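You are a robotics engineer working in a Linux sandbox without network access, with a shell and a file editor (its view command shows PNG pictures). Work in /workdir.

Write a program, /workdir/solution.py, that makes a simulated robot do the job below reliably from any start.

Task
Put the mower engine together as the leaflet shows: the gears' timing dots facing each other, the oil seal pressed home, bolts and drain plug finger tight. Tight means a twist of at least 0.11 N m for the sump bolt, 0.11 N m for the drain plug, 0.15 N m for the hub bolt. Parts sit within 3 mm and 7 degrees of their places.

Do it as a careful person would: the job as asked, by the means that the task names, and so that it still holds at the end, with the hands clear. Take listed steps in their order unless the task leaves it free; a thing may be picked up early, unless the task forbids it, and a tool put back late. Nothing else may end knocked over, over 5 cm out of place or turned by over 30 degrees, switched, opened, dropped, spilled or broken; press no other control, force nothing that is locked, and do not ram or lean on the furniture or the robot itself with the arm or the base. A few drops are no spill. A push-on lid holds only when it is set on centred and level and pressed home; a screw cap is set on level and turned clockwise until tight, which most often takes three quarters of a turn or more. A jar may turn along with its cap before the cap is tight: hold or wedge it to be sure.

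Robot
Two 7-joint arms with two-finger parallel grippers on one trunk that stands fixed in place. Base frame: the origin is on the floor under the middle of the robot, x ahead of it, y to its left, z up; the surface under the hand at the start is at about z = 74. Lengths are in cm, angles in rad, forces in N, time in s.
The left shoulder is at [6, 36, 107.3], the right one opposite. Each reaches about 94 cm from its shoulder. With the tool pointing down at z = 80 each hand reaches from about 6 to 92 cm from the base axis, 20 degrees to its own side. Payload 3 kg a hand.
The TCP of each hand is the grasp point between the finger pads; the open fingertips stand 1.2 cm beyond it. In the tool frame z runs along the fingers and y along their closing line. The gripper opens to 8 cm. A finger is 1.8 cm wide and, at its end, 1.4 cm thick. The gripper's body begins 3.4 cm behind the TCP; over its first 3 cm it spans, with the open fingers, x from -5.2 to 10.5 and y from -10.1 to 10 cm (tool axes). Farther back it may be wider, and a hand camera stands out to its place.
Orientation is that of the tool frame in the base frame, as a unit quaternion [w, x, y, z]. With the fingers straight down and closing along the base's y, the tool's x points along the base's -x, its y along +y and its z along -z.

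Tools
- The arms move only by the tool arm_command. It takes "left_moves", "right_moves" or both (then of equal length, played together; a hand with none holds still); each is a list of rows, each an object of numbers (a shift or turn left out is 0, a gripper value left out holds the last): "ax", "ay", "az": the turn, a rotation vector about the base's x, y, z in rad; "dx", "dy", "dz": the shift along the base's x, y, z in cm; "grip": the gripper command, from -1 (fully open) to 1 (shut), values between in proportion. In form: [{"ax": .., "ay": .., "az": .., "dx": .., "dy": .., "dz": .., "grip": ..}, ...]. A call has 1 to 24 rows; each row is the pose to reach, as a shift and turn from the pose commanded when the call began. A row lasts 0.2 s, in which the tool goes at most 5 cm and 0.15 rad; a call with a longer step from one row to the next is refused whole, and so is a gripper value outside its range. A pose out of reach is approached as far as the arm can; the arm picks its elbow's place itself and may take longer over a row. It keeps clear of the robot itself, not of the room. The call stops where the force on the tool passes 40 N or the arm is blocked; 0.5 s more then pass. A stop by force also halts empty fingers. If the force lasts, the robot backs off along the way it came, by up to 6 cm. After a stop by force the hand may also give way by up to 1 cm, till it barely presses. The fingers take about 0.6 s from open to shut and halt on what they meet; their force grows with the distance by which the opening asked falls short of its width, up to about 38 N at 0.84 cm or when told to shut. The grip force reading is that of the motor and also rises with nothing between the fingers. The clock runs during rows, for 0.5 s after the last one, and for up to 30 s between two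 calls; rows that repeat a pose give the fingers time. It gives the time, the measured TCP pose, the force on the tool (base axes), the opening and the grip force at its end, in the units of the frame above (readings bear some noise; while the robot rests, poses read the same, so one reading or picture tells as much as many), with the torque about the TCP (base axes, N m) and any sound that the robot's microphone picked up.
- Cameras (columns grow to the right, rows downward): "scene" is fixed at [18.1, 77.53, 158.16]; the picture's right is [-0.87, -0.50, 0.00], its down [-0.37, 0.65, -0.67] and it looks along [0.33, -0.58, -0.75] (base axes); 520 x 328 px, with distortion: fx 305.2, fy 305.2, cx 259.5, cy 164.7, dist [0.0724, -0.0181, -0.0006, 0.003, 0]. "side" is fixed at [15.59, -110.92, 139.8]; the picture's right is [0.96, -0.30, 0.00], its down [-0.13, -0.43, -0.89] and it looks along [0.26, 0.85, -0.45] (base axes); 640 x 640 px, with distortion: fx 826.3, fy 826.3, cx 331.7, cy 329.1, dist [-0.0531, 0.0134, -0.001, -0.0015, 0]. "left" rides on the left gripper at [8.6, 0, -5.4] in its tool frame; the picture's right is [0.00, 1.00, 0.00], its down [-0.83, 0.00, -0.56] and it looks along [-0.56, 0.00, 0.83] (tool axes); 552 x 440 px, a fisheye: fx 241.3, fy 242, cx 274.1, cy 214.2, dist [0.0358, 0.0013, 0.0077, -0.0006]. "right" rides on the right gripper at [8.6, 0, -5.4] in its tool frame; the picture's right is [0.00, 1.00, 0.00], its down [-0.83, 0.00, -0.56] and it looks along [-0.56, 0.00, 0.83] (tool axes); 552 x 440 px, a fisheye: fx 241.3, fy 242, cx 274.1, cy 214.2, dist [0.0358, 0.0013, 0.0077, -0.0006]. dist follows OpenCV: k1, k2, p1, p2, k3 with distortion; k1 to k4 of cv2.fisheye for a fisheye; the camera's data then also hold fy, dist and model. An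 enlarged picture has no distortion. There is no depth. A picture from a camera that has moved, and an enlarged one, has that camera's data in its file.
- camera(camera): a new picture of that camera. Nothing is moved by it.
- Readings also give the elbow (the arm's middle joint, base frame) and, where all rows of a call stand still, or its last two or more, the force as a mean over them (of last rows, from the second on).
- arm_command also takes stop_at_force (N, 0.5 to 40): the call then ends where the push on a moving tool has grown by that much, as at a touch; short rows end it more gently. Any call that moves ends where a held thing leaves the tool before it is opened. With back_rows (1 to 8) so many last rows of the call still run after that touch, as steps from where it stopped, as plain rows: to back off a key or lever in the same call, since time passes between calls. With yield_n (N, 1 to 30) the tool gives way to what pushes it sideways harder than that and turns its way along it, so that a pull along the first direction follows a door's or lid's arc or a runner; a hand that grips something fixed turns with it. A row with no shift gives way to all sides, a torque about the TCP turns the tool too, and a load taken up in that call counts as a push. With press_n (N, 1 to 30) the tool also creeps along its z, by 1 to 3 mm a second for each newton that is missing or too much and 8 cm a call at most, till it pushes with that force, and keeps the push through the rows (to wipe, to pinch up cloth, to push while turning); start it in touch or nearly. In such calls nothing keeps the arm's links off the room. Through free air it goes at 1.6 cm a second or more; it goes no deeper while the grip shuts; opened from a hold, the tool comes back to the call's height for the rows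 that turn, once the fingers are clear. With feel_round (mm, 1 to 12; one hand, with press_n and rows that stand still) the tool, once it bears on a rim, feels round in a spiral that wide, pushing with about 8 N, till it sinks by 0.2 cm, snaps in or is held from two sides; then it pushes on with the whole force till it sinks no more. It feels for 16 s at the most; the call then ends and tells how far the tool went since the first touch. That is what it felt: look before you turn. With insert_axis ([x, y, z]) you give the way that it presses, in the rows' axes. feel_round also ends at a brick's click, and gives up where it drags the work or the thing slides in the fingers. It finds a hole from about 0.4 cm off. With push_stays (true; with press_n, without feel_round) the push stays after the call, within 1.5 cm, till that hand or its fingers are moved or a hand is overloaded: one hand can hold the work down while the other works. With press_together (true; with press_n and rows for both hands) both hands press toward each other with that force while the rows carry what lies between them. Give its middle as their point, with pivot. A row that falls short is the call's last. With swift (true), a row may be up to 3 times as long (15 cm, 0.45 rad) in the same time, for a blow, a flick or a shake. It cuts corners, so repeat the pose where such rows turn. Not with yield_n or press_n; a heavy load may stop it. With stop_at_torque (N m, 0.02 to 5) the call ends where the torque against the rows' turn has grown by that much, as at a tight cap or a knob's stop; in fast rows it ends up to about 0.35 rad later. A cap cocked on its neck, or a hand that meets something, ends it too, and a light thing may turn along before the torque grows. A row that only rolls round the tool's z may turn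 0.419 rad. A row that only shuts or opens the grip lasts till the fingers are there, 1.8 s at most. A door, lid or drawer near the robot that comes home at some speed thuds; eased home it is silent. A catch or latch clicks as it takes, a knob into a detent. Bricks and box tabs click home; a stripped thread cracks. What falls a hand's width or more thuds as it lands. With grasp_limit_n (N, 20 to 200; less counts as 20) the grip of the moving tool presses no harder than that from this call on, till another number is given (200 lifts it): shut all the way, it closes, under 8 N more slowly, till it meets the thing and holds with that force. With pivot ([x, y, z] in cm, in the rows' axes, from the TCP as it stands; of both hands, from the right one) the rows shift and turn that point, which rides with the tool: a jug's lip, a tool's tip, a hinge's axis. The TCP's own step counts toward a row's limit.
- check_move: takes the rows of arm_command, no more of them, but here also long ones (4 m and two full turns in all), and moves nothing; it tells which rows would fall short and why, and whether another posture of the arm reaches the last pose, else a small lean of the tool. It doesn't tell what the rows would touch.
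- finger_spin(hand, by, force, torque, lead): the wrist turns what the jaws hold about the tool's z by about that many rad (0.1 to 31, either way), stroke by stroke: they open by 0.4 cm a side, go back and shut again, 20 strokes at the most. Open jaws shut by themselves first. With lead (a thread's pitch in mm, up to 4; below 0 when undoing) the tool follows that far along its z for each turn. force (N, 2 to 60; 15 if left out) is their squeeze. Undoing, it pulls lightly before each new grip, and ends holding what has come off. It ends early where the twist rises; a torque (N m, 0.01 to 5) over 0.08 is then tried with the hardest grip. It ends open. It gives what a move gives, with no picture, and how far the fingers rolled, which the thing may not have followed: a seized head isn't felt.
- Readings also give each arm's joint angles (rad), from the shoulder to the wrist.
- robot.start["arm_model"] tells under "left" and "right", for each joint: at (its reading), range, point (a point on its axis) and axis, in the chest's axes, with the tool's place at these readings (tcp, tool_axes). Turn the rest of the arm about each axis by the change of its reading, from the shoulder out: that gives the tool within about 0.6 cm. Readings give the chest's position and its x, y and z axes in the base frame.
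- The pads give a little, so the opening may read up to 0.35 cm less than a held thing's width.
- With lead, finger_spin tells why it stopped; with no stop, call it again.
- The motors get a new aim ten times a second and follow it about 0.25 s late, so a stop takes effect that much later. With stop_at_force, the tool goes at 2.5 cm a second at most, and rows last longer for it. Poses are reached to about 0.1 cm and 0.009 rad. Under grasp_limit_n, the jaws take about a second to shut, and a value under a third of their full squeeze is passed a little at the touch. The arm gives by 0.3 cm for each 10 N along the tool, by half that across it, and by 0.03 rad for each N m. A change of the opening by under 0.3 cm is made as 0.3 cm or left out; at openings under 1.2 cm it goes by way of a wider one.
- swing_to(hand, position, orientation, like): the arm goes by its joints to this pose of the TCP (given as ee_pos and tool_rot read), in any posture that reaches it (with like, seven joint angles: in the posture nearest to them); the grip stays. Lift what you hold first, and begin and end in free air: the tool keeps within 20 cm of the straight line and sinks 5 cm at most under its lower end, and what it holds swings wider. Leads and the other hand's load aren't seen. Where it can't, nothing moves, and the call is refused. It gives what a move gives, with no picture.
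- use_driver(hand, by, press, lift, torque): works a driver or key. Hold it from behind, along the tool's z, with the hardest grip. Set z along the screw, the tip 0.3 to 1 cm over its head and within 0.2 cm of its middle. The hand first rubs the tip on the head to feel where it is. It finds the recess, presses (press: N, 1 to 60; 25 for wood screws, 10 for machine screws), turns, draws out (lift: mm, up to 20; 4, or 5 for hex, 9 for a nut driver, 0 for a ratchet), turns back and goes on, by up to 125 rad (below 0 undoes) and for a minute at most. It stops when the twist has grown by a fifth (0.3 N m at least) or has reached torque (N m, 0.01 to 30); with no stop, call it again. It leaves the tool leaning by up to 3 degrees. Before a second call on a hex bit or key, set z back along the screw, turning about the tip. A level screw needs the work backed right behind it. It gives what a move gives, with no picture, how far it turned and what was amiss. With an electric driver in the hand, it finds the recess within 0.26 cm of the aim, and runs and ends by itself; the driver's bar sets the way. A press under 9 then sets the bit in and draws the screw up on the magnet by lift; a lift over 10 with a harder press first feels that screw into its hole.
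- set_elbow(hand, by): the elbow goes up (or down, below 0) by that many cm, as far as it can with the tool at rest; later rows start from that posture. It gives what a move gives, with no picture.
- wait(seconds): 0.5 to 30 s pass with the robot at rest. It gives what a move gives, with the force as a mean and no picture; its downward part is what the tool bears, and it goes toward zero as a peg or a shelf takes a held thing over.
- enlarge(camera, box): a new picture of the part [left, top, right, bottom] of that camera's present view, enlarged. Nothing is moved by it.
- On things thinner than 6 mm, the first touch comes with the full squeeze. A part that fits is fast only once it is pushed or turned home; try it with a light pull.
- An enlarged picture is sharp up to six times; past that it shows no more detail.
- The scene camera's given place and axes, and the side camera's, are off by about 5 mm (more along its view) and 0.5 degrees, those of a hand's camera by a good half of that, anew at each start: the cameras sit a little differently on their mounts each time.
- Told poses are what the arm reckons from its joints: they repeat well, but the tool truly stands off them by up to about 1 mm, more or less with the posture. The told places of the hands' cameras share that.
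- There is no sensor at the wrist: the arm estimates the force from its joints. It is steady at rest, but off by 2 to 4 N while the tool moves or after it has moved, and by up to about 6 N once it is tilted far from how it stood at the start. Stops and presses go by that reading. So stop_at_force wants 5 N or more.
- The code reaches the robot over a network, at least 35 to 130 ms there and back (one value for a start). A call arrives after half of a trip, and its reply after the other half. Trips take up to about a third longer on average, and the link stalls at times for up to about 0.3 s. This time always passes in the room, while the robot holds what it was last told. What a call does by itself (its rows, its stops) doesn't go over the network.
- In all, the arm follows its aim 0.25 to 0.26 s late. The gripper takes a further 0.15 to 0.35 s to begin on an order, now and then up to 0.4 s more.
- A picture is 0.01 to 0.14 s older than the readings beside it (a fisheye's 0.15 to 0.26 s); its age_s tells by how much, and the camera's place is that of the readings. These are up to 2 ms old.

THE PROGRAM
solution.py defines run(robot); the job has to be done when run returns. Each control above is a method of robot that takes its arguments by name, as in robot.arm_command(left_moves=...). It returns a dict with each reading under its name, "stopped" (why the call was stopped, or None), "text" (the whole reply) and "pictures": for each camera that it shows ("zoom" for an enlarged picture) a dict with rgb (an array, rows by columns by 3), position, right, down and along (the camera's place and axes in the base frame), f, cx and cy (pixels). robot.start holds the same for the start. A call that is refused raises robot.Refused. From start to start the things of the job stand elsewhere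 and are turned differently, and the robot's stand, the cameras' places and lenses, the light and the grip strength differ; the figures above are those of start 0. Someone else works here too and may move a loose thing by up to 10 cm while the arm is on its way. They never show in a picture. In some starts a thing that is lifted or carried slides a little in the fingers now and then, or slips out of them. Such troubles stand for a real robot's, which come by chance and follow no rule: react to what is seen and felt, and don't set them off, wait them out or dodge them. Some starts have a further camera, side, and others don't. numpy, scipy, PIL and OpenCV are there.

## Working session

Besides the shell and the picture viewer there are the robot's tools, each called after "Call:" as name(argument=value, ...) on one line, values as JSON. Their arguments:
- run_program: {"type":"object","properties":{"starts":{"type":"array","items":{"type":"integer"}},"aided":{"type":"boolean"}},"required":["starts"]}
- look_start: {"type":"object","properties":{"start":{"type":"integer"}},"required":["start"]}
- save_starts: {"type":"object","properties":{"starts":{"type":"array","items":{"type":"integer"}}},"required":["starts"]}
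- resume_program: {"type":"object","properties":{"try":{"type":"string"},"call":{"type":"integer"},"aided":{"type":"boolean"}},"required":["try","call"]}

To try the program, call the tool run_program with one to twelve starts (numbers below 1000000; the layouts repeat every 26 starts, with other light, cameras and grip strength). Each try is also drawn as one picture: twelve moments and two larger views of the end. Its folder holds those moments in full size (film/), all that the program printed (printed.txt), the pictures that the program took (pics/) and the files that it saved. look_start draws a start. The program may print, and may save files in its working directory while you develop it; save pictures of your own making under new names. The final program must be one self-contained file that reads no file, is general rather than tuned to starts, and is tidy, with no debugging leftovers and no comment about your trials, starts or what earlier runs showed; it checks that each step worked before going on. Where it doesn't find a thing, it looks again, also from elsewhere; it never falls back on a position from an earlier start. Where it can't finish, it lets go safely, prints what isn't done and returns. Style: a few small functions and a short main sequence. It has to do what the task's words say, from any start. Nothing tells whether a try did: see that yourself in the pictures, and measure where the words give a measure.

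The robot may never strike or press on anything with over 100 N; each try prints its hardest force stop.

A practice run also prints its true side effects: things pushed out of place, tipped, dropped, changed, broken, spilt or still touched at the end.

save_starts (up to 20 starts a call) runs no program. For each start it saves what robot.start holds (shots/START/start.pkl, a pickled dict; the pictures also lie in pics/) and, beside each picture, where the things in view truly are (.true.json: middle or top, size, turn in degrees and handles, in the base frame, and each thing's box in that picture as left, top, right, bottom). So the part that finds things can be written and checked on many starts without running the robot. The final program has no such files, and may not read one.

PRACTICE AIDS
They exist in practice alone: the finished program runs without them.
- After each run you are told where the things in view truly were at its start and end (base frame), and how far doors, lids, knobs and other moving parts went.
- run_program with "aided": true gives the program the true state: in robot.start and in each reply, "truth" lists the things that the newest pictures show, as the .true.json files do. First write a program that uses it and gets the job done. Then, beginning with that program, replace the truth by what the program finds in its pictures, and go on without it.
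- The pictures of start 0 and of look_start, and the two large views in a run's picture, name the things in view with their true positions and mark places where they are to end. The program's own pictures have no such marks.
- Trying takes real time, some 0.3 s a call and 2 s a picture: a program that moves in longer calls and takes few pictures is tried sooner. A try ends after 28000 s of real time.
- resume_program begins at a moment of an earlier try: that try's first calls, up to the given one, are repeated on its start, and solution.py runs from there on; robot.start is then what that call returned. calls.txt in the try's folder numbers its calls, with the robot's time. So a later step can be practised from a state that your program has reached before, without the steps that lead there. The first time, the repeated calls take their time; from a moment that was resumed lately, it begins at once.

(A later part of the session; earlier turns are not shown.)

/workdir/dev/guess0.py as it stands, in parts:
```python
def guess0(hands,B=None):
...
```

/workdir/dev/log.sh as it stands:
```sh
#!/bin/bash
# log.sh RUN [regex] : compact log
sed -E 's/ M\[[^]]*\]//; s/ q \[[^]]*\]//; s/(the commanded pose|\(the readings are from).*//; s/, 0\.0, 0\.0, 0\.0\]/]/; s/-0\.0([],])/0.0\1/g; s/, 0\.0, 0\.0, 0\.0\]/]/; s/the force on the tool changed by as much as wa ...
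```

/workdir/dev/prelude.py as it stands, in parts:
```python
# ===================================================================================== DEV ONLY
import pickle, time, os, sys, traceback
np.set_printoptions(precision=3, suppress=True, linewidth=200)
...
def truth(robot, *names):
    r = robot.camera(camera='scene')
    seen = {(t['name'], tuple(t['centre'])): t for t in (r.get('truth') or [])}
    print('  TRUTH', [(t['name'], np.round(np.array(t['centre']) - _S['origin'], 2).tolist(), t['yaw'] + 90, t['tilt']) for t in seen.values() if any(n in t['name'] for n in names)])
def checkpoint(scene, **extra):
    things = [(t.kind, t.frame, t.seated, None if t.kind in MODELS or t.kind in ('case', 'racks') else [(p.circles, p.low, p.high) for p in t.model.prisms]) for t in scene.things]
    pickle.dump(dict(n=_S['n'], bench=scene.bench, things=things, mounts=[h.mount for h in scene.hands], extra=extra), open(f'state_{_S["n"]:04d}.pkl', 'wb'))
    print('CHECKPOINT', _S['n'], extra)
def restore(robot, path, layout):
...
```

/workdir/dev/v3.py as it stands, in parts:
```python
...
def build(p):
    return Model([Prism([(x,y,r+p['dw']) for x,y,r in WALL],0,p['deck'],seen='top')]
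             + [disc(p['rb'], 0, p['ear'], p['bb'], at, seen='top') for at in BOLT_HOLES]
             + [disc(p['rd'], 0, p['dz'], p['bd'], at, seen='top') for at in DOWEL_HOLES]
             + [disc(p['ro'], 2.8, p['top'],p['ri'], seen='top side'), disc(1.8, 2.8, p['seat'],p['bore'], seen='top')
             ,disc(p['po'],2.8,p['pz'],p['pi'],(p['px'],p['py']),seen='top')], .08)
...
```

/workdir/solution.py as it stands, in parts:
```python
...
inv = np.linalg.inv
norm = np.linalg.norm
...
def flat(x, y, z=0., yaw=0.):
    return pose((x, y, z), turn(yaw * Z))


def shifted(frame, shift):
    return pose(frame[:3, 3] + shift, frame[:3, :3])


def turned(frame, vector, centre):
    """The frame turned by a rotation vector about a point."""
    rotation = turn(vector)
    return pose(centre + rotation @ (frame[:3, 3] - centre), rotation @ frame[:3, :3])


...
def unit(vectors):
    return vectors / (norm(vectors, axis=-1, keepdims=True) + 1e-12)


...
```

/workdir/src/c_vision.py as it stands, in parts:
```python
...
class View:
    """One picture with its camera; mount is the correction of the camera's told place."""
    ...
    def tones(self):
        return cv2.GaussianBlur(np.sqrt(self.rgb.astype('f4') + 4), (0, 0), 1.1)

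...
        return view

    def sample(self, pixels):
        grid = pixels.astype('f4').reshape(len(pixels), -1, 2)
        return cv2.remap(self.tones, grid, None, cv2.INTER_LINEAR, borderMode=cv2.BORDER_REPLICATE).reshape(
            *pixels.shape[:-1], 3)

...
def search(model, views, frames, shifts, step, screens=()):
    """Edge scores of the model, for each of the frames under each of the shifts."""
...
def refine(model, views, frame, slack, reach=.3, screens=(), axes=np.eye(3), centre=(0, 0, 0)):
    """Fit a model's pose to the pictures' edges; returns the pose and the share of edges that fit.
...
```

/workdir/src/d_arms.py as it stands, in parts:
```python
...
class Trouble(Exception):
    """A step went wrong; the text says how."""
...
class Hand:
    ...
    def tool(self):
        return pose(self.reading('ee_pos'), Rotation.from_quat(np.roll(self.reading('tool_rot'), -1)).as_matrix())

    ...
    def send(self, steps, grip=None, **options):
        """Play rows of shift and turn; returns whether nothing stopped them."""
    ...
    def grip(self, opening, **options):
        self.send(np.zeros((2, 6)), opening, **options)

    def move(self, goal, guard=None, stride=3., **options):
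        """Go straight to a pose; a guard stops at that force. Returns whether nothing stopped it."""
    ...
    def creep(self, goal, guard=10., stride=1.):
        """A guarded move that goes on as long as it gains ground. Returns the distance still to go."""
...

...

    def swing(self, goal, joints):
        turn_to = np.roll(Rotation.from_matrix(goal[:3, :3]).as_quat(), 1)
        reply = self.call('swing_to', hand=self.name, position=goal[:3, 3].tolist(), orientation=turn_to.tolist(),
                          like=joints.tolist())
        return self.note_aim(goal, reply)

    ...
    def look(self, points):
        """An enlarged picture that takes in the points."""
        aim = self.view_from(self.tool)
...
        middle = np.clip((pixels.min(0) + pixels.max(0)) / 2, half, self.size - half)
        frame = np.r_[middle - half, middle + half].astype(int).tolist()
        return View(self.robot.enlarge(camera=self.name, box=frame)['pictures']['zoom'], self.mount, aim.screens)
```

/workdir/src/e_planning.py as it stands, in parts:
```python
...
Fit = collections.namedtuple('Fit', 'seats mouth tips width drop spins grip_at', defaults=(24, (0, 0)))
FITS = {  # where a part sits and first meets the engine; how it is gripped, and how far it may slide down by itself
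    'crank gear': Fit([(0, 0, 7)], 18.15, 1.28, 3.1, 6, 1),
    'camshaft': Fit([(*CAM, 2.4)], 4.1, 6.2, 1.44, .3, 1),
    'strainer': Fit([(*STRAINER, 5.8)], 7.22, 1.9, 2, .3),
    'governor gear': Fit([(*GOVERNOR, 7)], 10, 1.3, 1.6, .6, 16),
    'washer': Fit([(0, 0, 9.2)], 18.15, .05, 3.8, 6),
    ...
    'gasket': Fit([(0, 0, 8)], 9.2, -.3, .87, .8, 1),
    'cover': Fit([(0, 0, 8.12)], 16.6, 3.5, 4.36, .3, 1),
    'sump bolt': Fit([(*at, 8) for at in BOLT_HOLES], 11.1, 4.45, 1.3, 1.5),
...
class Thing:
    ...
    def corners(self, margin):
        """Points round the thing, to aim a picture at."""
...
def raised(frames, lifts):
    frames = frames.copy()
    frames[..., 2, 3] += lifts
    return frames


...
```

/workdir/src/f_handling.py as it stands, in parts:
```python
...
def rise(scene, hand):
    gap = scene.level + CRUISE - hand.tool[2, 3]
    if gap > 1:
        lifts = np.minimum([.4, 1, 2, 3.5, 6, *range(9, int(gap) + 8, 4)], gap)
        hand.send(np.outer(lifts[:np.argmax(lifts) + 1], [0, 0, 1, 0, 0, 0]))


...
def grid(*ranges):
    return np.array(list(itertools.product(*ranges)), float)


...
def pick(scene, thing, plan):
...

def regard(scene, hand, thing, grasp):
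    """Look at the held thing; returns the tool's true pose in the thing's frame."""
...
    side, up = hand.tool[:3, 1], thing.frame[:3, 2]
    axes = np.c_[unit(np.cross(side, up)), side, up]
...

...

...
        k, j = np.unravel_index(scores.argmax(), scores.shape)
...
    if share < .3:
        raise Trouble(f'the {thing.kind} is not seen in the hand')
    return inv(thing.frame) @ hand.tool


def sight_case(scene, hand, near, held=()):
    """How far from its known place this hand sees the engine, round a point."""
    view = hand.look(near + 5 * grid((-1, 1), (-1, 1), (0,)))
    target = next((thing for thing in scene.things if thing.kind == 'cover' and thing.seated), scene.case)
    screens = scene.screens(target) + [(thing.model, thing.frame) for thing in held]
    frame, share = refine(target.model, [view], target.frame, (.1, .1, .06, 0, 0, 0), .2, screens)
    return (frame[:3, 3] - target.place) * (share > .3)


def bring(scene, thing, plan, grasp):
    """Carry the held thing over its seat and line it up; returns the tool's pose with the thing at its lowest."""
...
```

```bash
cd /workdir
python3 - <<'E'
s=open('src/d_arms.py').read()
s=s.replace("""        pixels = aim.pixels(np.asarray(points))
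        half = np.clip(np.ptp(pixels, axis=0).max() / 2, 46, 190)
""","""        pixels = aim.pixels(points)
        pixels = np.clip(pixels, 20, (self.size[0] - 20, self.lens['cy'] + 135))
        half = np.clip(np.ptp(pixels, axis=0).max() / 2, 46, 170)
""")
s=s.replace('''    def swing(self''','''    def press(self, force, rows=12):
        """Push straight down, giving way to the sides; the push stays on afterwards."""
        self.send(np.zeros((rows, 6)), press_n=force, yield_n=2, insert_axis=[0, 0, -1])

    def swing(self''')
open('src/d_arms.py','w').write(s)

s=open('src/c_vision.py').read()
s=s.replace('''    def sample(self, pixels):''','''    def reddened(self):
        """The same view with only its redness as tones."""
        view = View(self.lens, self.mount, self.screens)
        view.tones = np.maximum(self.tones[..., :1] - self.tones[..., 1:2], -.3).repeat(3, -1)
        return view

    def sample(self, pixels):''')
open('src/c_vision.py','w').write(s)

s=open('src/e_planning.py').read()
s=s.replace("'cover': Fit([(0, 0, 8.12)], 18.15 - 3, 3.6, 4.36, 2.2, 1)","'cover': Fit([(0, 0, 8.12)], 16.6, 3.5, 4.36, .3, 1)")
open('src/e_planning.py','w').write(s)

s=open('src/f_handling.py').read()
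a=s.index("def regard("); b=s.index("def sight_case(")
s=s[:a]+'''def regard(scene, hand, thing, grasp):
    """Look at the held thing; returns the tool's true pose in the thing's frame."""
    thing.frame, model = hand.tool @ inv(grasp), thing.model
    view, screens, centre = hand.look(thing.corners(.8)), scene.screens(), grasp[:3, 3]
    views = [view.reddened() if thing.kind == 'gasket' else view]
    side, up = hand.tool[:3, 1], thing.frame[:3, 2]
    axes = np.c_[unit(np.cross(side, up)), side, up]
    spin = .05 * (FITS[thing.kind].spins < 24)

    def loose(frame, handicap):
        frame, share = refine(model, views, frame, (.2, .06, .2, .05, .08, spin), .4 + model.radius / 20, screens, axes, centre)
        return share - handicap, frame

    fits = [refine(model, views, thing.frame, (.12, .06, .04, 0, 0, spin), .25, screens, axes, centre)[::-1],
            loose(thing.frame, .06)]
    if max(fit[0] for fit in fits) < .7:
        turns = grid([0], np.linspace(-.3, .3, 9), np.linspace(-.18, .18, 9) if model.radius > 5 else [0]) @ axes.T
        frames = [turned(thing.frame, vector, hand.tool[:3, 3]) for vector in turns]
        shifts = grid(np.linspace(-.6, .6, 9), [0], np.linspace(-1.2, .3, 11)) @ axes.T
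        scores = search(model, views, frames, shifts, .15 + model.radius / 50, screens) - .05 * norm(shifts, axis=1)
        k, j = np.unravel_index(scores.argmax(), scores.shape)
        fits.append(loose(shifted(frames[k], shifts[j]), .1))
    share, thing.frame = max(fits, key=lambda fit: fit[0])
    if share < .3:
        raise Trouble(f'the {thing.kind} is not seen in the hand')
    return inv(thing.frame) @ hand.tool


'''+s[b:]
open('src/f_handling.py','w').write(s)
E
cat > dev/x2.py <<'E'
def start0(robot, scene, kind, k=0, yaw=0.):
    fit = FITS[kind]; seat = scene.bench @ flat(*fit.seats[k], yaw)
    print('=====', kind)
    plans = [(scene.plan(t, seat), t) for t in scene.things if t.kind == kind and not t.seated]
    plan, thing = min((p for p in plans if p[0]), key=lambda p: p[0].cost)
    print('  plan', plan.cost, plan.hand.name, 'drop', plan.seat[2, 3] - seat[2, 3])
    grasp = pick(scene, thing, plan)
    goal = bring(scene, thing, plan, grasp); truth(robot, kind)
    return plan.hand, thing, goal, raised(plan.seat, seat[2, 3] - plan.seat[2, 3])
def end0(robot, scene, hand, thing, seat):
    hand.grip(FITS[thing.kind].width + .7); hand.move(raised(hand.tool, 2), stride=.5); truth(robot, thing.kind)
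    thing.frame = seat; thing.seated = True; scene.things.append(thing)
    v = hand.look(thing.corners(1))
    if thing.kind == 'gasket': v = v.reddened()
    big = .02 * (thing.model.radius > 5)
    refine(thing.model, [v], thing.frame, (.05, .05, .5, big, big, .05 * (FITS[thing.kind].spins < 24)), .7, scene.screens(thing))
    rise(scene, hand); checkpoint(scene, done=thing.kind)
E
cat > dev/x4.py <<'E'
def run(robot):
    robot, scene, _ = restore(robot, '/workdir/runs/011_start0/state_0187.pkl', 0)
    try:
        for k in (0, 1):
            hand, thing, goal, seat = start0(robot, scene, 'dowel', k)
            hand.move(goal, 8, .25); truth(robot, 'dowel')
            for f in (30, 30, 2):
                hand.press(f); truth(robot, 'dowel')
            end0(robot, scene, hand, thing, seat)
        for kind in ('gasket', 'cover'):
            hand, thing, goal, seat = start0(robot, scene, kind)
            print('left', hand.creep(goal, 10, .25)); truth(robot, kind)
            end0(robot, scene, hand, thing, seat)
    except (Trouble, robot.Refused) as e:
        print('TROUBLE', e)
E
python3 dev/build.py guess0.py x2.py x4.py; sed -i 's/^import pickle, time/import pickle, time/' dev/prelude.py; cd dev && python3 p1.py 2>/dev/null | grep -E 'cover|gasket'
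```

```text
1079 lines
gasket         0.4s cost 7.29 right drop 0.35 | pick [ 14.76  -26.349   2.398] tilt 40 cam side -83 camz 0.64 | put [5.04  2.581 9.545] tilt 40 cam side -83 camz 0.64
cover          0.8s cost 3.67 left drop -0.00 | pick [-5.302 39.774  4.961] tilt 50 cam side 155 camz 0.77 | put [ 0.329 -0.088 13.081] tilt 50 cam side 165 camz 0.77
```

```bash
cd /workdir && ls . src dev runs && wc -l src/*.py dev/*.py && cat dev/x4.py dev/x2.py dev/guess0.py
```

```text
.:
dev
pics
runs
shots
solution.py
src
start0

dev:
ba.py
base.py
build.py
fits.py
guess0.py
k1.py
lib.py
log.sh
mont.py
p1.py
prelude.py
shape.py
t1.py
t2.py
t3.py
t4.py
t5.py
t6.py
v1.py
v10.py
v2.py
v3.py
v4.py
v5.py
v6.py
v7.py
v8.py
v9.py
vw.py
x1.py
x2.py
x3.py
x4.py

runs:
002_start1
003_start0
004_start0
005_start0
006_start0
007_start0
008_start0
009_start0
010_start0
011_start0
012_start0
013_start0

src:
a_geometry.py
b_models.py
c_vision.py
d_arms.py
e_planning.py
f_handling.py
  216 src/a_geometry.py
   79 src/b_models.py
  158 src/c_vision.py
  157 src/d_arms.py
  198 src/e_planning.py
  145 src/f_handling.py
   72 dev/ba.py
  105 dev/base.py
    5 dev/build.py
    7 dev/fits.py
   15 dev/guess0.py
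   10 dev/k1.py
   35 dev/lib.py
   16 dev/mont.py
   14 dev/p1.py
   75 dev/prelude.py
   48 dev/shape.py
    8 dev/t1.py
   26 dev/t2.py
   19 dev/t3.py
   22 dev/t4.py
   15 dev/t5.py
   23 dev/t6.py
    8 dev/v1.py
    8 dev/v10.py
   12 dev/v2.py
   18 dev/v3.py
   28 dev/v4.py
    4 dev/v5.py
   19 dev/v6.py
    6 dev/v7.py
   28 dev/v8.py
   10 dev/v9.py
   17 dev/vw.py
   59 dev/x1.py
   17 dev/x2.py
   15 dev/x3.py
   15 dev/x4.py
 1732 total
def run(robot):
    robot, scene, _ = restore(robot, '/workdir/runs/011_start0/state_0187.pkl', 0)
    try:
        for k in (0, 1):
            hand, thing, goal, seat = start0(robot, scene, 'dowel', k)
            hand.move(goal, 8, .25); truth(robot, 'dowel')
            for f in (30, 30, 2):
                hand.press(f); truth(robot, 'dowel')
            end0(robot, scene, hand, thing, seat)
        for kind in ('gasket', 'cover'):
            hand, thing, goal, seat = start0(robot, scene, kind)
            print('left', hand.creep(goal, 10, .25)); truth(robot, kind)
            end0(robot, scene, hand, thing, seat)
    except (Trouble, robot.Refused) as e:
        print('TROUBLE', e)
def start0(robot, scene, kind, k=0, yaw=0.):
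    fit = FITS[kind]; seat = scene.bench @ flat(*fit.seats[k], yaw)
    print('=====', kind)
    plans = [(scene.plan(t, seat), t) for t in scene.things if t.kind == kind and not t.seated]
    plan, thing = min((p for p in plans if p[0]), key=lambda p: p[0].cost)
    print('  plan', plan.cost, plan.hand.name, 'drop', plan.seat[2, 3] - seat[2, 3])
    grasp = pick(scene, thing, plan)
    goal = bring(scene, thing, plan, grasp); truth(robot, kind)
    return plan.hand, thing, goal, raised(plan.seat, seat[2, 3] - plan.seat[2, 3])
def end0(robot, scene, hand, thing, seat):
    hand.grip(FITS[thing.kind].width + .7); hand.move(raised(hand.tool, 2), stride=.5); truth(robot, thing.kind)
    thing.frame = seat; thing.seated = True; scene.things.append(thing)
    v = hand.look(thing.corners(1))
    if thing.kind == 'gasket': v = v.reddened()
    big = .02 * (thing.model.radius > 5)
    refine(thing.model, [v], thing.frame, (.05, .05, .5, big, big, .05 * (FITS[thing.kind].spins < 24)), .7, scene.screens(thing))
    rise(scene, hand); checkpoint(scene, done=thing.kind)
def guess0(hands,B=None):
    sc=Scene(hands,flat(52.98,2.76,73.96) if B is None else B); z=sc.level
    def add(k,x,y,h=0,yaw=-90): sc.things.append(Thing(k,flat(x,y,z+h,rad(yaw+90))))
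    add('crank gear',74.43,35.13,0,-44); add('camshaft',45.16,25.63,0,4); add('governor gear',70.9,15.2,0,104); add('spool',64.6,13.25)
    add('strainer',42.7,-25.3); add('washer',39.5,-18.5,1.4); add('dowel',38.4,-10.7); add('dowel',75.2,-19.3)
    add('gasket',62.7,-26.17,1.2); add('cover',47.37,42.68,0,-100.3); add('pulley',73.2,25); add('hub',55.8,26.7); add('seal',70.29,-2.47)
    add('drain plug',47.1,-34.6,3.55)
    def bolt(k,c,yaw,tilt,half):
        T=flat(*c,rad(yaw))@pose(axes=turn(rad(tilt)*Y)); sc.things.append(Thing(k,T@pose((0,0,-half))))
    for c,yaw in BOLTS0: bolt('sump bolt',c,yaw,83,2.58)
    bolt('hub bolt',(49.7,12.4,z+1.0),162.9,80,0)
    leaf=Model([box(24+k,50,-24,24,0,2.2*k+2.2) for k in range(12)])
    sc.things.append(Thing('leaflet',sc.bench,leaf))
    return sc
BOLTS0=[((40.7,-7.6,74.62),-63),((35.9,-24.2,74.62),162),((35.1,-35.5,74.62),-121),((36.5,-3,74.62),-157)]
```

```bash
cd /workdir && cat src/a_geometry.py src/b_models.py src/c_vision.py
```

```text
"""Assemble the mower engine in the order of its leaflet.

Every part is a small model made of upright prisms. The models are fitted to the edges in the hand
cameras' pictures, and the same prisms keep the hands clear of the bench. Lengths are in cm.
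"""
import collections
import functools
import itertools
import math

import cv2
import numpy as np
from scipy.spatial.transform import Rotation

inv = np.linalg.inv
norm = np.linalg.norm
rad = math.radians
X, Y, Z = np.eye(3)


# ------------------------------------------------------------------------------------- geometry

def turn(vector):
    return Rotation.from_rotvec(vector).as_matrix()


def pose(place=(0, 0, 0), axes=np.eye(3)):
    frame = np.eye(4)
    frame[:3, :3], frame[:3, 3] = axes, place
    return frame


def flat(x, y, z=0., yaw=0.):
    return pose((x, y, z), turn(yaw * Z))


def shifted(frame, shift):
    return pose(frame[:3, 3] + shift, frame[:3, :3])


def turned(frame, vector, centre):
    """The frame turned by a rotation vector about a point."""
    rotation = turn(vector)
    return pose(centre + rotation @ (frame[:3, 3] - centre), rotation @ frame[:3, :3])


def carry(frame, points):
    return np.asarray(points) @ frame[:3, :3].T + frame[:3, 3]


def rotation_between(start, end):
    return Rotation.from_matrix(end[:3, :3] @ start[:3, :3].T).as_rotvec()


def heading(vector):
    return math.atan2(vector[1], vector[0])


def wrap(angle, period=2 * math.pi):
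    return (angle + period / 2) % period - period / 2


def unit(vectors):
    return vectors / (norm(vectors, axis=-1, keepdims=True) + 1e-12)


def tilt_of(frame):
    return math.acos(np.clip(frame[2, 2], -1, 1))


def hull(circles, steps):
    angles = (np.arange(steps) + .5) * 2 * math.pi / steps
    ring = np.c_[np.cos(angles), np.sin(angles)]
    points = (circles[:, None, :2] + circles[:, None, 2:] * ring).reshape(-1, 2)
    return cv2.convexHull(points.astype('f4'))[:, 0].astype(float)


class Prism:
    """An upright solid over the hull of circles (x, y, r); with a wall thickness it is hollow."""

    def __init__(self, circles, low, high, wall=None, seen='top bottom side'):
        self.circles = np.array(circles, float).reshape(-1, 3)
        self.low, self.high, self.wall, self.seen = low, high, wall, seen
        corners = hull(self.circles, 24)
        sides = np.roll(corners, -1, 0) - corners
        self.normals = unit(np.c_[sides[:, 1], -sides[:, 0]])
        self.offsets = (self.circles[:, :2] @ self.normals.T + self.circles[:, 2:]).max(0)
        self.middle = (corners.min(0) + corners.max(0)) / 2
        self.radius = norm(corners - self.middle, axis=1).max()

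    def beside(self, points):
        """Level distance from the outer outline."""
        if len(self.circles) == 1:
            return norm(points[..., :2] - self.circles[0, :2], axis=-1) - self.circles[0, 2]
        return (points[..., :2] @ self.normals.T - self.offsets).max(-1)

    def distance(self, points):
        side = self.beside(points)
        if self.wall:
            side = np.maximum(side, -side - self.wall)
        end = np.maximum(points[..., 2] - self.high, self.low - points[..., 2])
        return np.hypot(np.maximum(side, 0), np.maximum(end, 0)) + np.minimum(np.maximum(side, end), 0)

    def hides(self, points, eye, skin=.025):
        ray = eye - points
        planes = np.r_[np.c_[self.normals, 0 * self.offsets], [Z, -Z]]
        room = np.r_[self.offsets, self.high, -self.low] - skin - points @ planes.T
        rate = ray @ planes.T + 1e-12
        enter = np.where(rate < 0, room / rate, 0).max(1, initial=0)
        leave = np.where(rate > 0, room / rate, 1).min(1, initial=1)
        hidden = enter < leave
        if self.wall:
            ends = points + np.stack([enter, leave])[..., None] * ray
            hidden &= self.beside(ends).max(0) > skin - self.wall
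        return hidden

    def outlines(self, spacing):
        """Points along the outer and the inner outline, with normals that point into the air."""
        for inset, sign in ((0, 1), (self.wall, -1))[:2 if self.wall else 1]:
            corners = hull(self.circles - [0, 0, inset], 96)
            corners = np.r_[corners, corners[:1]]
            length = np.r_[0, np.cumsum(norm(np.diff(corners, axis=0), axis=1))]
            count = max(16, int(length[-1] / spacing))
            at = (np.arange(count) + .5) * length[-1] / count
            point, ahead, behind = (np.c_[np.interp(at + d, length, corners[:, 0]),
                                          np.interp(at + d, length, corners[:, 1]), 0 * at] for d in (0, .02, -.02))
            yield point, sign * np.cross(unit(ahead - behind), Z)


class Gear(Prism):
    """A toothed disc; flank lists (radius, half width) from a tooth's root to its tip."""

    def __init__(self, count, first, flank, low, high):
        super().__init__([(0, 0, flank[-1][0] - .1)], low, high, seen='top')
        self.count, self.first, self.flank = count, first, np.array(flank)

    def outlines(self, spacing):
        side = np.c_[self.flank, 0 * self.flank[:, 0]]
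        side = np.r_[side * [1, -1, 1], side[::-1]]
        point, normal = (side[1:] + side[:-1]) / 2, np.cross(unit(side[1:] - side[:-1]), Z)
        turns = turn((self.first + np.arange(self.count) * 2 * math.pi / self.count)[:, None] * Z)
        yield (point @ turns.mT).reshape(-1, 3), (normal @ turns.mT).reshape(-1, 3)


def disc(radius, low, high, bore=0, at=(0, 0), **options):
    return Prism([(*at, radius)], low, high, radius - bore if bore else None, **options)


def box(x0, x1, y0, y1, low, high, **options):
    return Prism([(x, y, 0) for x in (x0, x1) for y in (y0, y1)], low, high, **options)


def hexagon(width, low, high, at=(0, 0), **options):
    corners = [(at[0] + width / 3 ** .5 * math.sin(a), at[1] + width / 3 ** .5 * math.cos(a), 0)
               for a in np.arange(6) * math.pi / 3]
    return Prism(corners, low, high, **options)


class Model:
    """A union of prisms, with the edges that a camera can see on it."""

    def __init__(self, prisms, spacing=.15):
        self.prisms, self.spacing = prisms, spacing
        self.height = max(prism.high for prism in prisms)
        self.radius = max(norm(prism.middle) + prism.radius for prism in prisms)

    def distance(self, points):
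        return np.min([prism.distance(points) for prism in self.prisms], 0)

    def bare(self, points, owner):
        return np.all([(prism is owner) | (prism.distance(points) > 0) for prism in self.prisms], 0)

    def hides(self, points, eye):
        return np.any([prism.hides(points, eye) for prism in self.prisms], 0)

    def creases(self):
        found = [np.zeros((0, 9))]
        for prism in self.prisms:
            for point, normal in prism.outlines(self.spacing):
                for name, z, inward in (('top', prism.high, -Z), ('bottom', prism.low, Z)):
                    if name in prism.seen:
                        edge = point + z * Z
                        bare = self.bare(edge + .03 * (normal + inward), prism)
                        found.append(np.c_[edge, np.cross(Z, normal), edge - .1 * normal][bare])
        return np.concatenate(found)

    def edges(self, eye):
        """Rows of (point, tangent, a spot on the material beside it) that are visible from eye."""
        found = [self.creases]
        for prism in self.prisms:
            x, y, radius = prism.circles[0]
            away = math.hypot(eye[0] - x, eye[1] - y)
            if 'side' in prism.seen and len(prism.circles) == 1 and away > 1.5 * radius:
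                heights = np.arange(prism.low + self.spacing / 2, prism.high, self.spacing)
                for sign in (-1, 1):
                    angle = heading((eye[0] - x, eye[1] - y)) + sign * math.acos(radius / away)
                    normal = np.array([math.cos(angle), math.sin(angle), 0])
                    edge = np.array([x, y, 0]) + radius * normal + heights[:, None] * Z
                    bare = self.bare(edge + .03 * normal, prism)
                    found.append(np.c_[edge, np.tile(Z, (len(edge), 1)), edge - .15 * normal][bare])
        found = np.concatenate(found)
        return found[~self.hides(found[:, :3], eye)]

    def skin(self, spacing):
        """Points spread over the outer surface."""
        found = []
        for prism in self.prisms:
            rim = next(prism.outlines(spacing))[0]
            rim = np.r_[rim, np.c_[prism.circles[:, :2], 0 * prism.circles[:, 2]]]
            heights = np.linspace(prism.low, prism.high, 2 + int((prism.high - prism.low) / spacing))
            found += [rim + z * Z for z in heights]
            axis = np.arange(-prism.radius, prism.radius, spacing)
            lid = np.array([(*(prism.middle + (x, y)), 0) for x in axis for y in axis])
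            found += [lid[prism.beside(lid) < 0] + z * Z for z in (prism.low, prism.high)]
        return np.concatenate(found)


# --------------------------------------------------------------------------------------- models
# The bench frame has its origin on the bench top under the crankshaft; the cylinder points along x.

BOLT_HOLES = [(-8.03, -4.90), (4.50, 8.965), (4.29, -4.81), (-6.30, 7.866)]
DOWEL_HOLES = [(-1.924, -6.307), (-.872, 11.05)]
CAM, GOVERNOR, STRAINER, DRAIN = (0, 5.4), (-5.01, 4.04), (-5.39, -2.40), (-2.98, 5.79)


def wall(grown=0.):
    return [(*at, radius + grown) for at, radius in
            (((0, 0), 5.79), (CAM, 5.08), (GOVERNOR, 3.18), (STRAINER, 2.98))]


def ears(holes, radius, high, bore):
    return [disc(radius, 0, high, bore, at, seen='top') for at in holes]


PLATE = box(-10.18, 8.37, -8.38, 12.77, 0, .6, seen='')
CRANK = [disc(1.25, 7, 13.9, seen='side'), disc(1.1, 13.9, 18., seen='side'), disc(.96, 18., 18.15, .61, seen='top')]
CASE = Model([Prism(wall(), 0, 8, .78, seen='top'), *ears(BOLT_HOLES, .985, 8, .435), *ears(DOWEL_HOLES, .985, 8, .53),
              *CRANK, PLATE, disc(4, 0, 6.25, seen=''), disc(1.5, 0, 7, seen=''),
              disc(1.44, 0, 7.22, 1.17, STRAINER, seen='top'), disc(.8, 0, 7, at=GOVERNOR, seen=''),
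              disc(.35, 7, 10, at=GOVERNOR, seen='side'),
              box(5.6, 8.5, -3, 3, 0, 7, seen=''), box(8.3, 12.3, -4, 4, 0, 7.6, seen=''),
              *(disc(.55, 0, 1.1, at=(x, y), seen='') for x in (-9.48, 7.67) for y in (-7.68, 12.07))], .25)
RACKS = Model([box(-7.7, -4.2, -39.2, -19.4, 0, 4.75), box(-15.2, -11.7, -35.4, -27.3, 0, 1.35),
               box(-1.2, 2.3, -16.2, -12.4, 0, 3.), box(7, 10.6, 29.4, 33, 0, 2.1),
               box(4.8, 5.9, -36.8, -16.8, 0, 1.2), box(11.1, 12.2, -36.8, -16.8, 0, 1.2),
               box(5.9, 11.1, -27.6, -26, 0, .4), disc(1.7, 0, 1.4, at=(-13.5, -21.3)),
               disc(1.2, 0, 2.2, at=(-13.5, -21.3))], .4)


def flange_bolt(radius, length, tip, flange, head, top):
    return Model([disc(tip, 0, .25, seen='bottom'), disc(radius, .25, length, seen='side'),
                  disc(flange, length, length + .17, seen='top bottom'), disc(head, length, top, seen='top side')])


MODELS = {
    'crank gear': Model([Gear(18, rad(10), [(1.577, .164), (1.8, .134), (1.98, .06)], 0, 1.2),
                         disc(1.554, 1.2, 2.19, 1.267, seen='top side')]),
    'camshaft': Model([disc(.7, 0, 4.7, seen=''), disc(1.3, 1.6, 4.7, seen=''),
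                       Gear(36, rad(5), [(3.33, .174), (3.6, .132), (3.767, .048)], 4.7, 5.8),
                       disc(.72, 5.8, 7.85, seen='top side'), disc(.525, 7.85, 8, seen='top')], .1),
    'strainer': Model([disc(.92, 0, .08, seen=''), disc(1, .08, 2.92), disc(.92, 2.92, 3, seen='top')], .1),
    'governor gear': Model([Gear(16, 0, [(1.377, .152), (1.6, .119), (1.773, .057)], 0, 1.17),
                            disc(.796, 1.17, 2.05, .374)], .1),
    'washer': Model([disc(1.9, 0, .3, 1.28)]),
    'spool': Model([disc(1, 0, .23), disc(.65, .23, 1.31), disc(.55, 1.31, 1.41, seen='top')], .1),
    'dowel': Model([disc(.35, 0, .15, seen=''), disc(.5, .15, 2.25), disc(.35, 2.25, 2.4, seen='top')], .08),
    'gasket': Model([Prism(wall(.04), 0, .12, .87, seen='top'), *ears(BOLT_HOLES, 1.02, .12, .43),
                     *ears(DOWEL_HOLES, 1.02, .12, .5)], .25),
    'cover': Model([Prism(wall(-.4), 0, 2.96, seen='top'), Prism(wall(), 0, 1.06, seen=''),
                    *ears(BOLT_HOLES, .985, 2.96, .453), *ears(DOWEL_HOLES, .985, 1.06, .537),
                    disc(2.18, 2.96, 5.28, 1.77, seen='top side'), disc(1.9, 2.96, 4.65, 1.27, seen='top'),
                    disc(1.08, 2.96, 3.46, .65, DRAIN, seen='top')], .2),
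    'sump bolt': flange_bolt(.39, 4.2, .25, .84, .71, 5.16),
    'drain plug': Model([disc(.6, 0, 1.2, seen='side bottom'), disc(1.14, 1.2, 1.37, seen='top bottom'),
                         hexagon(1.68, 1.37, 2.15, seen='top')], .1),
    'seal': Model([disc(1.69, 0, .92, 1.27)]),
    'pulley': Model([disc(2.4, 0, .15, 1.125, seen='bottom'), disc(1.6, .15, 1.65, 1.125, seen=''),
                     disc(2.4, 1.65, 1.8, 1.125, seen='top')]),
    'hub': Model([disc(1.6, 0, 2.45, 1.125, seen='bottom side'), disc(2.6, 2.45, 3.12, .53),
                  disc(2.52, 3.12, 3.2, .62, seen='top')]),
    'hub bolt': flange_bolt(.48, 2.3, .35, 1.1, .87, 3.4),
}

HAND_BODY = [box(-2.1, 2.1, -10.1, 10.1, -5, -3.4), box(-2.6, 2.6, -10.1, 10.1, -7, -5),
             box(-3.15, 3.15, -10.1, 10.1, -10.5, -7), box(-5.25, -2, -1.7, 1.7, -8.2, -4.4)]
HAND_REAR = [box(8.3, 10.9, -1.3, 1.3, -6, -4.8), box(7.5, 10.9, -1.3, 1.3, -8.4, -6), box(3, 7.5, -.8, .8, -9.8, -7.),
             disc(4.4, -16, -10.5), box(-3, 3, -8.5, -2, -14.5, -10.7)]
BODY_SKIN = Model(HAND_BODY + HAND_REAR).skin(.9)


def fingers(opening):
    steps = ((0, 1.4, -.6, 1.2), (.3, 2.1, -1.5, -.6), (.8, 2.7, -3.4, -1.5))
    return [box(-.9, .9, side * (opening / 2 + inner), side * (opening / 2 + outer), low, high)
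            for side in (-1, 1) for inner, outer, low, high in steps]


# --------------------------------------------------------------------------------------- vision

class View:
    """One picture with its camera; mount is the correction of the camera's told place."""

    def __init__(self, picture, mount, screens=()):
        self.lens, self.rgb, self.screens = picture, picture.get('rgb'), list(screens)
        u, _, v = np.linalg.svd(np.c_[picture['right'], picture['down'], picture['along']])
        self.told = pose(picture['position'], u @ v)
        self.set_mount(mount)

    def set_mount(self, mount):
        self.mount = np.array(mount, float)
        self.frame = self.told @ pose(mount[:3], turn(mount[3:]))
        self.eye = self.frame[:3, 3]

    def pixels(self, points):
        x, y, z = np.moveaxis((points - self.eye) @ self.frame[:3, :3], -1, 0)
        if self.lens.get('model') == 'fisheye':
            off = np.hypot(x, y) + 1e-9
            angle = np.arctan2(off, z)
            gain = angle * np.polyval([*self.lens['dist'][::-1], 1], angle ** 2) / off
        else:
            gain = 1 / np.maximum(z, .1)
        return np.stack([self.lens['f'] * gain * x + self.lens['cx'],
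                         self.lens.get('fy', self.lens['f']) * gain * y + self.lens['cy']], -1)

    def scale(self, point):
        """Pixels per cm at a point."""
        return self.lens['f'] / max(2., (point - self.eye) @ self.frame[:3, 2])

    def covers(self, pixels, border=3):
        return ((pixels > border) & (pixels < np.array(self.rgb.shape[1::-1]) - 1 - border)).all(-1)

    def sees(self, points, screens=()):
        clear = self.covers(self.pixels(points))
        for model, frame in (*self.screens, *screens):
            back = inv(frame)
            clear[clear] = ~model.hides(carry(back, points[clear]), carry(back, self.eye))
        return clear

    def tones(self):
        return cv2.GaussianBlur(np.sqrt(self.rgb.astype('f4') + 4), (0, 0), 1.1)

    def reddened(self):
        """The same view with only its redness as tones."""
        view = View(self.lens, self.mount, self.screens)
        view.tones = np.maximum(self.tones[..., :1] - self.tones[..., 1:2], -.3).repeat(3, -1)
        return view

    def sample(self, pixels):
        grid = pixels.astype('f4').reshape(len(pixels), -1, 2)
        return cv2.remap(self.tones, grid, None, cv2.INTER_LINEAR, borderMode=cv2.BORDER_REPLICATE).reshape(
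            *pixels.shape[:-1], 3)

    def slopes(self):
        return [cv2.Sobel(self.tones, -1, *order, scale=1 / 8) for order in ((1, 0), (0, 1))]

    def grain(self):
        """The slope of the tones that noise alone gives."""
        return max(.02, float(np.percentile(norm(self.slopes[0][::3, ::3], axis=-1), 45)))

    def edge_maps(self):
        """How clearly each pixel lies on an edge, for eight directions of the edge's normal."""
        dx, dy = self.slopes
        xx, xy, yy = ((a * b).sum(-1) for a, b in ((dx, dx), (dx, dy), (dy, dy)))
        across = [np.sqrt(np.maximum(0, xx * math.cos(a) ** 2 + xy * math.sin(2 * a) + yy * math.sin(a) ** 2))
                  for a in np.arange(8) * math.pi / 8]
        excess = np.stack([across[k] - 1.5 * across[k - 4] for k in range(8)], -1) - 1.5 * self.grain
        return (255 * np.tanh(np.maximum(excess, 0) / (.05 + 2 * self.grain))).astype('u1')

    def model_edges(self, model, frame, screens):
        """The visible edge points of a model, their pixel normals and spots on its material."""
        edges = model.edges(carry(inv(frame), self.eye))
        edges = edges[self.sees(carry(frame, edges[:, :3]), screens)]
        points = carry(frame, edges[:, :3])
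        along = self.pixels(carry(frame, edges[:, :3] + .01 * edges[:, 3:6])) - self.pixels(points)
        return points, unit(along[:, ::-1] * [1, -1]), carry(frame, edges[:, 6:])

    def match(self, pixels, normals, reach):
        """For each pixel, how far along its normal the likeliest edge lies, and whether there is one."""
        steps = np.arange(-math.ceil(reach) - 2, math.ceil(reach) + 3.)
        profile = self.sample(pixels[:, None] + normals[:, None] * steps[:, None])
        slope, steps = norm(profile[:, 2:] - profile[:, :-2], axis=-1) / 2, steps[2:-2]
        before, here, after = slope[:, :-2], slope[:, 1:-1], slope[:, 2:]
        peak = (here >= before) & (here > after) & (here > .02 + 2.5 * self.grain)
        best = np.argmax(peak * np.sqrt(here) * np.exp(-1.2 * (steps / reach) ** 2), 1)
        rows = np.arange(len(pixels)), best
        fraction = (before - after)[rows] / np.minimum(2 * (before - 2 * here + after)[rows], -1e-6)
        return steps[best] + np.clip(fraction, -.5, .5), peak[rows]


def search(model, views, frames, shifts, step, screens=()):
    """Edge scores of the model, for each of the frames under each of the shifts."""
    scores, counts = np.zeros((2, len(frames), len(shifts)))
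    for view in views:
        width = 1 + 2 * int(.6 * step * view.scale(frames[0][:3, 3]))
        maps = cv2.dilate(view.edge_maps, cv2.getStructuringElement(cv2.MORPH_ELLIPSE, (width, width)))
        for k, frame in enumerate(frames):
            points, normals, _ = view.model_edges(model, frame, screens)
            some = slice(None, None, 1 + len(points) // 160)
            pixels = view.pixels(points[some] + shifts[:, None])
            inside = view.covers(pixels)
            u, v = np.moveaxis((pixels + .5).astype(int) * inside[..., None], -1, 0)
            way = np.round(np.arctan2(normals[some, 1], normals[some, 0]) * 8 / math.pi).astype(int) % 8
            scores[k] += (maps[v, u, way] * inside).sum(1) / 255
            counts[k] += inside.sum(1)
    return scores / np.maximum(counts, 1 + .6 * counts.max())


def refine(model, views, frame, slack, reach=.3, screens=(), axes=np.eye(3), centre=(0, 0, 0)):
    """Fit a model's pose to the pictures' edges; returns the pose and the share of edges that fit.

    slack is the spread of shift and turn (about centre) along the given axes. Six more numbers
    set the cameras' mount free as well.
    """
    slack = np.r_[slack, np.zeros(12 - len(slack))]
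    free, mount, middle = np.flatnonzero(slack), views[0].mount, carry(frame, centre)

    def state(x):
        for view in views if slack[6:].any() else ():
            view.set_mount(mount + x[6:])
        return shifted(turned(frame, axes @ x[3:6], middle), axes @ x[:3])

    x, share = np.zeros(12), 0.
    for spread in np.geomspace(reach, .05, 3 + int(reach / .1)).tolist() + [.05]:
        now, pairs, total = state(x), [], 0
        for view in views:
            points, normals, _ = view.model_edges(model, now, screens)
            total += len(points)
            if len(points):
                width, pixels = max(2., spread * view.scale(middle)), view.pixels(points)
                offset, found = view.match(pixels, normals, width)
                goals = (pixels * normals).sum(1) + offset
                pairs.append((view, carry(inv(now), points[found]), normals[found], goals[found], .3 * width))

        def misses(x):
            now = state(x)
            return np.concatenate([((view.pixels(carry(now, points)) * normals).sum(1) - goals) / sigma
                                   for view, points, normals, goals, sigma in pairs])

        if sum(len(pair[1]) for pair in pairs) < 12:
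            return frame, 0.
        miss, prior = misses(x), x[free] / slack[free]
        rates = np.array([(misses(x + 1e-3 * slack * (np.arange(12) == k)) - miss) / 1e-3 for k in free]).T
        step = np.zeros(len(free))
        for _ in range(6):
            weighted = rates.T * .3 / (1 + (miss + rates @ step) ** 2) ** 1.5
            step = -np.linalg.solve(weighted @ rates + np.eye(len(free)), weighted @ miss + prior)
        x[free] += step * slack[free]
        share = np.exp(-(miss + rates @ step) ** 2 / 8).sum() / total
    return state(x), share
```

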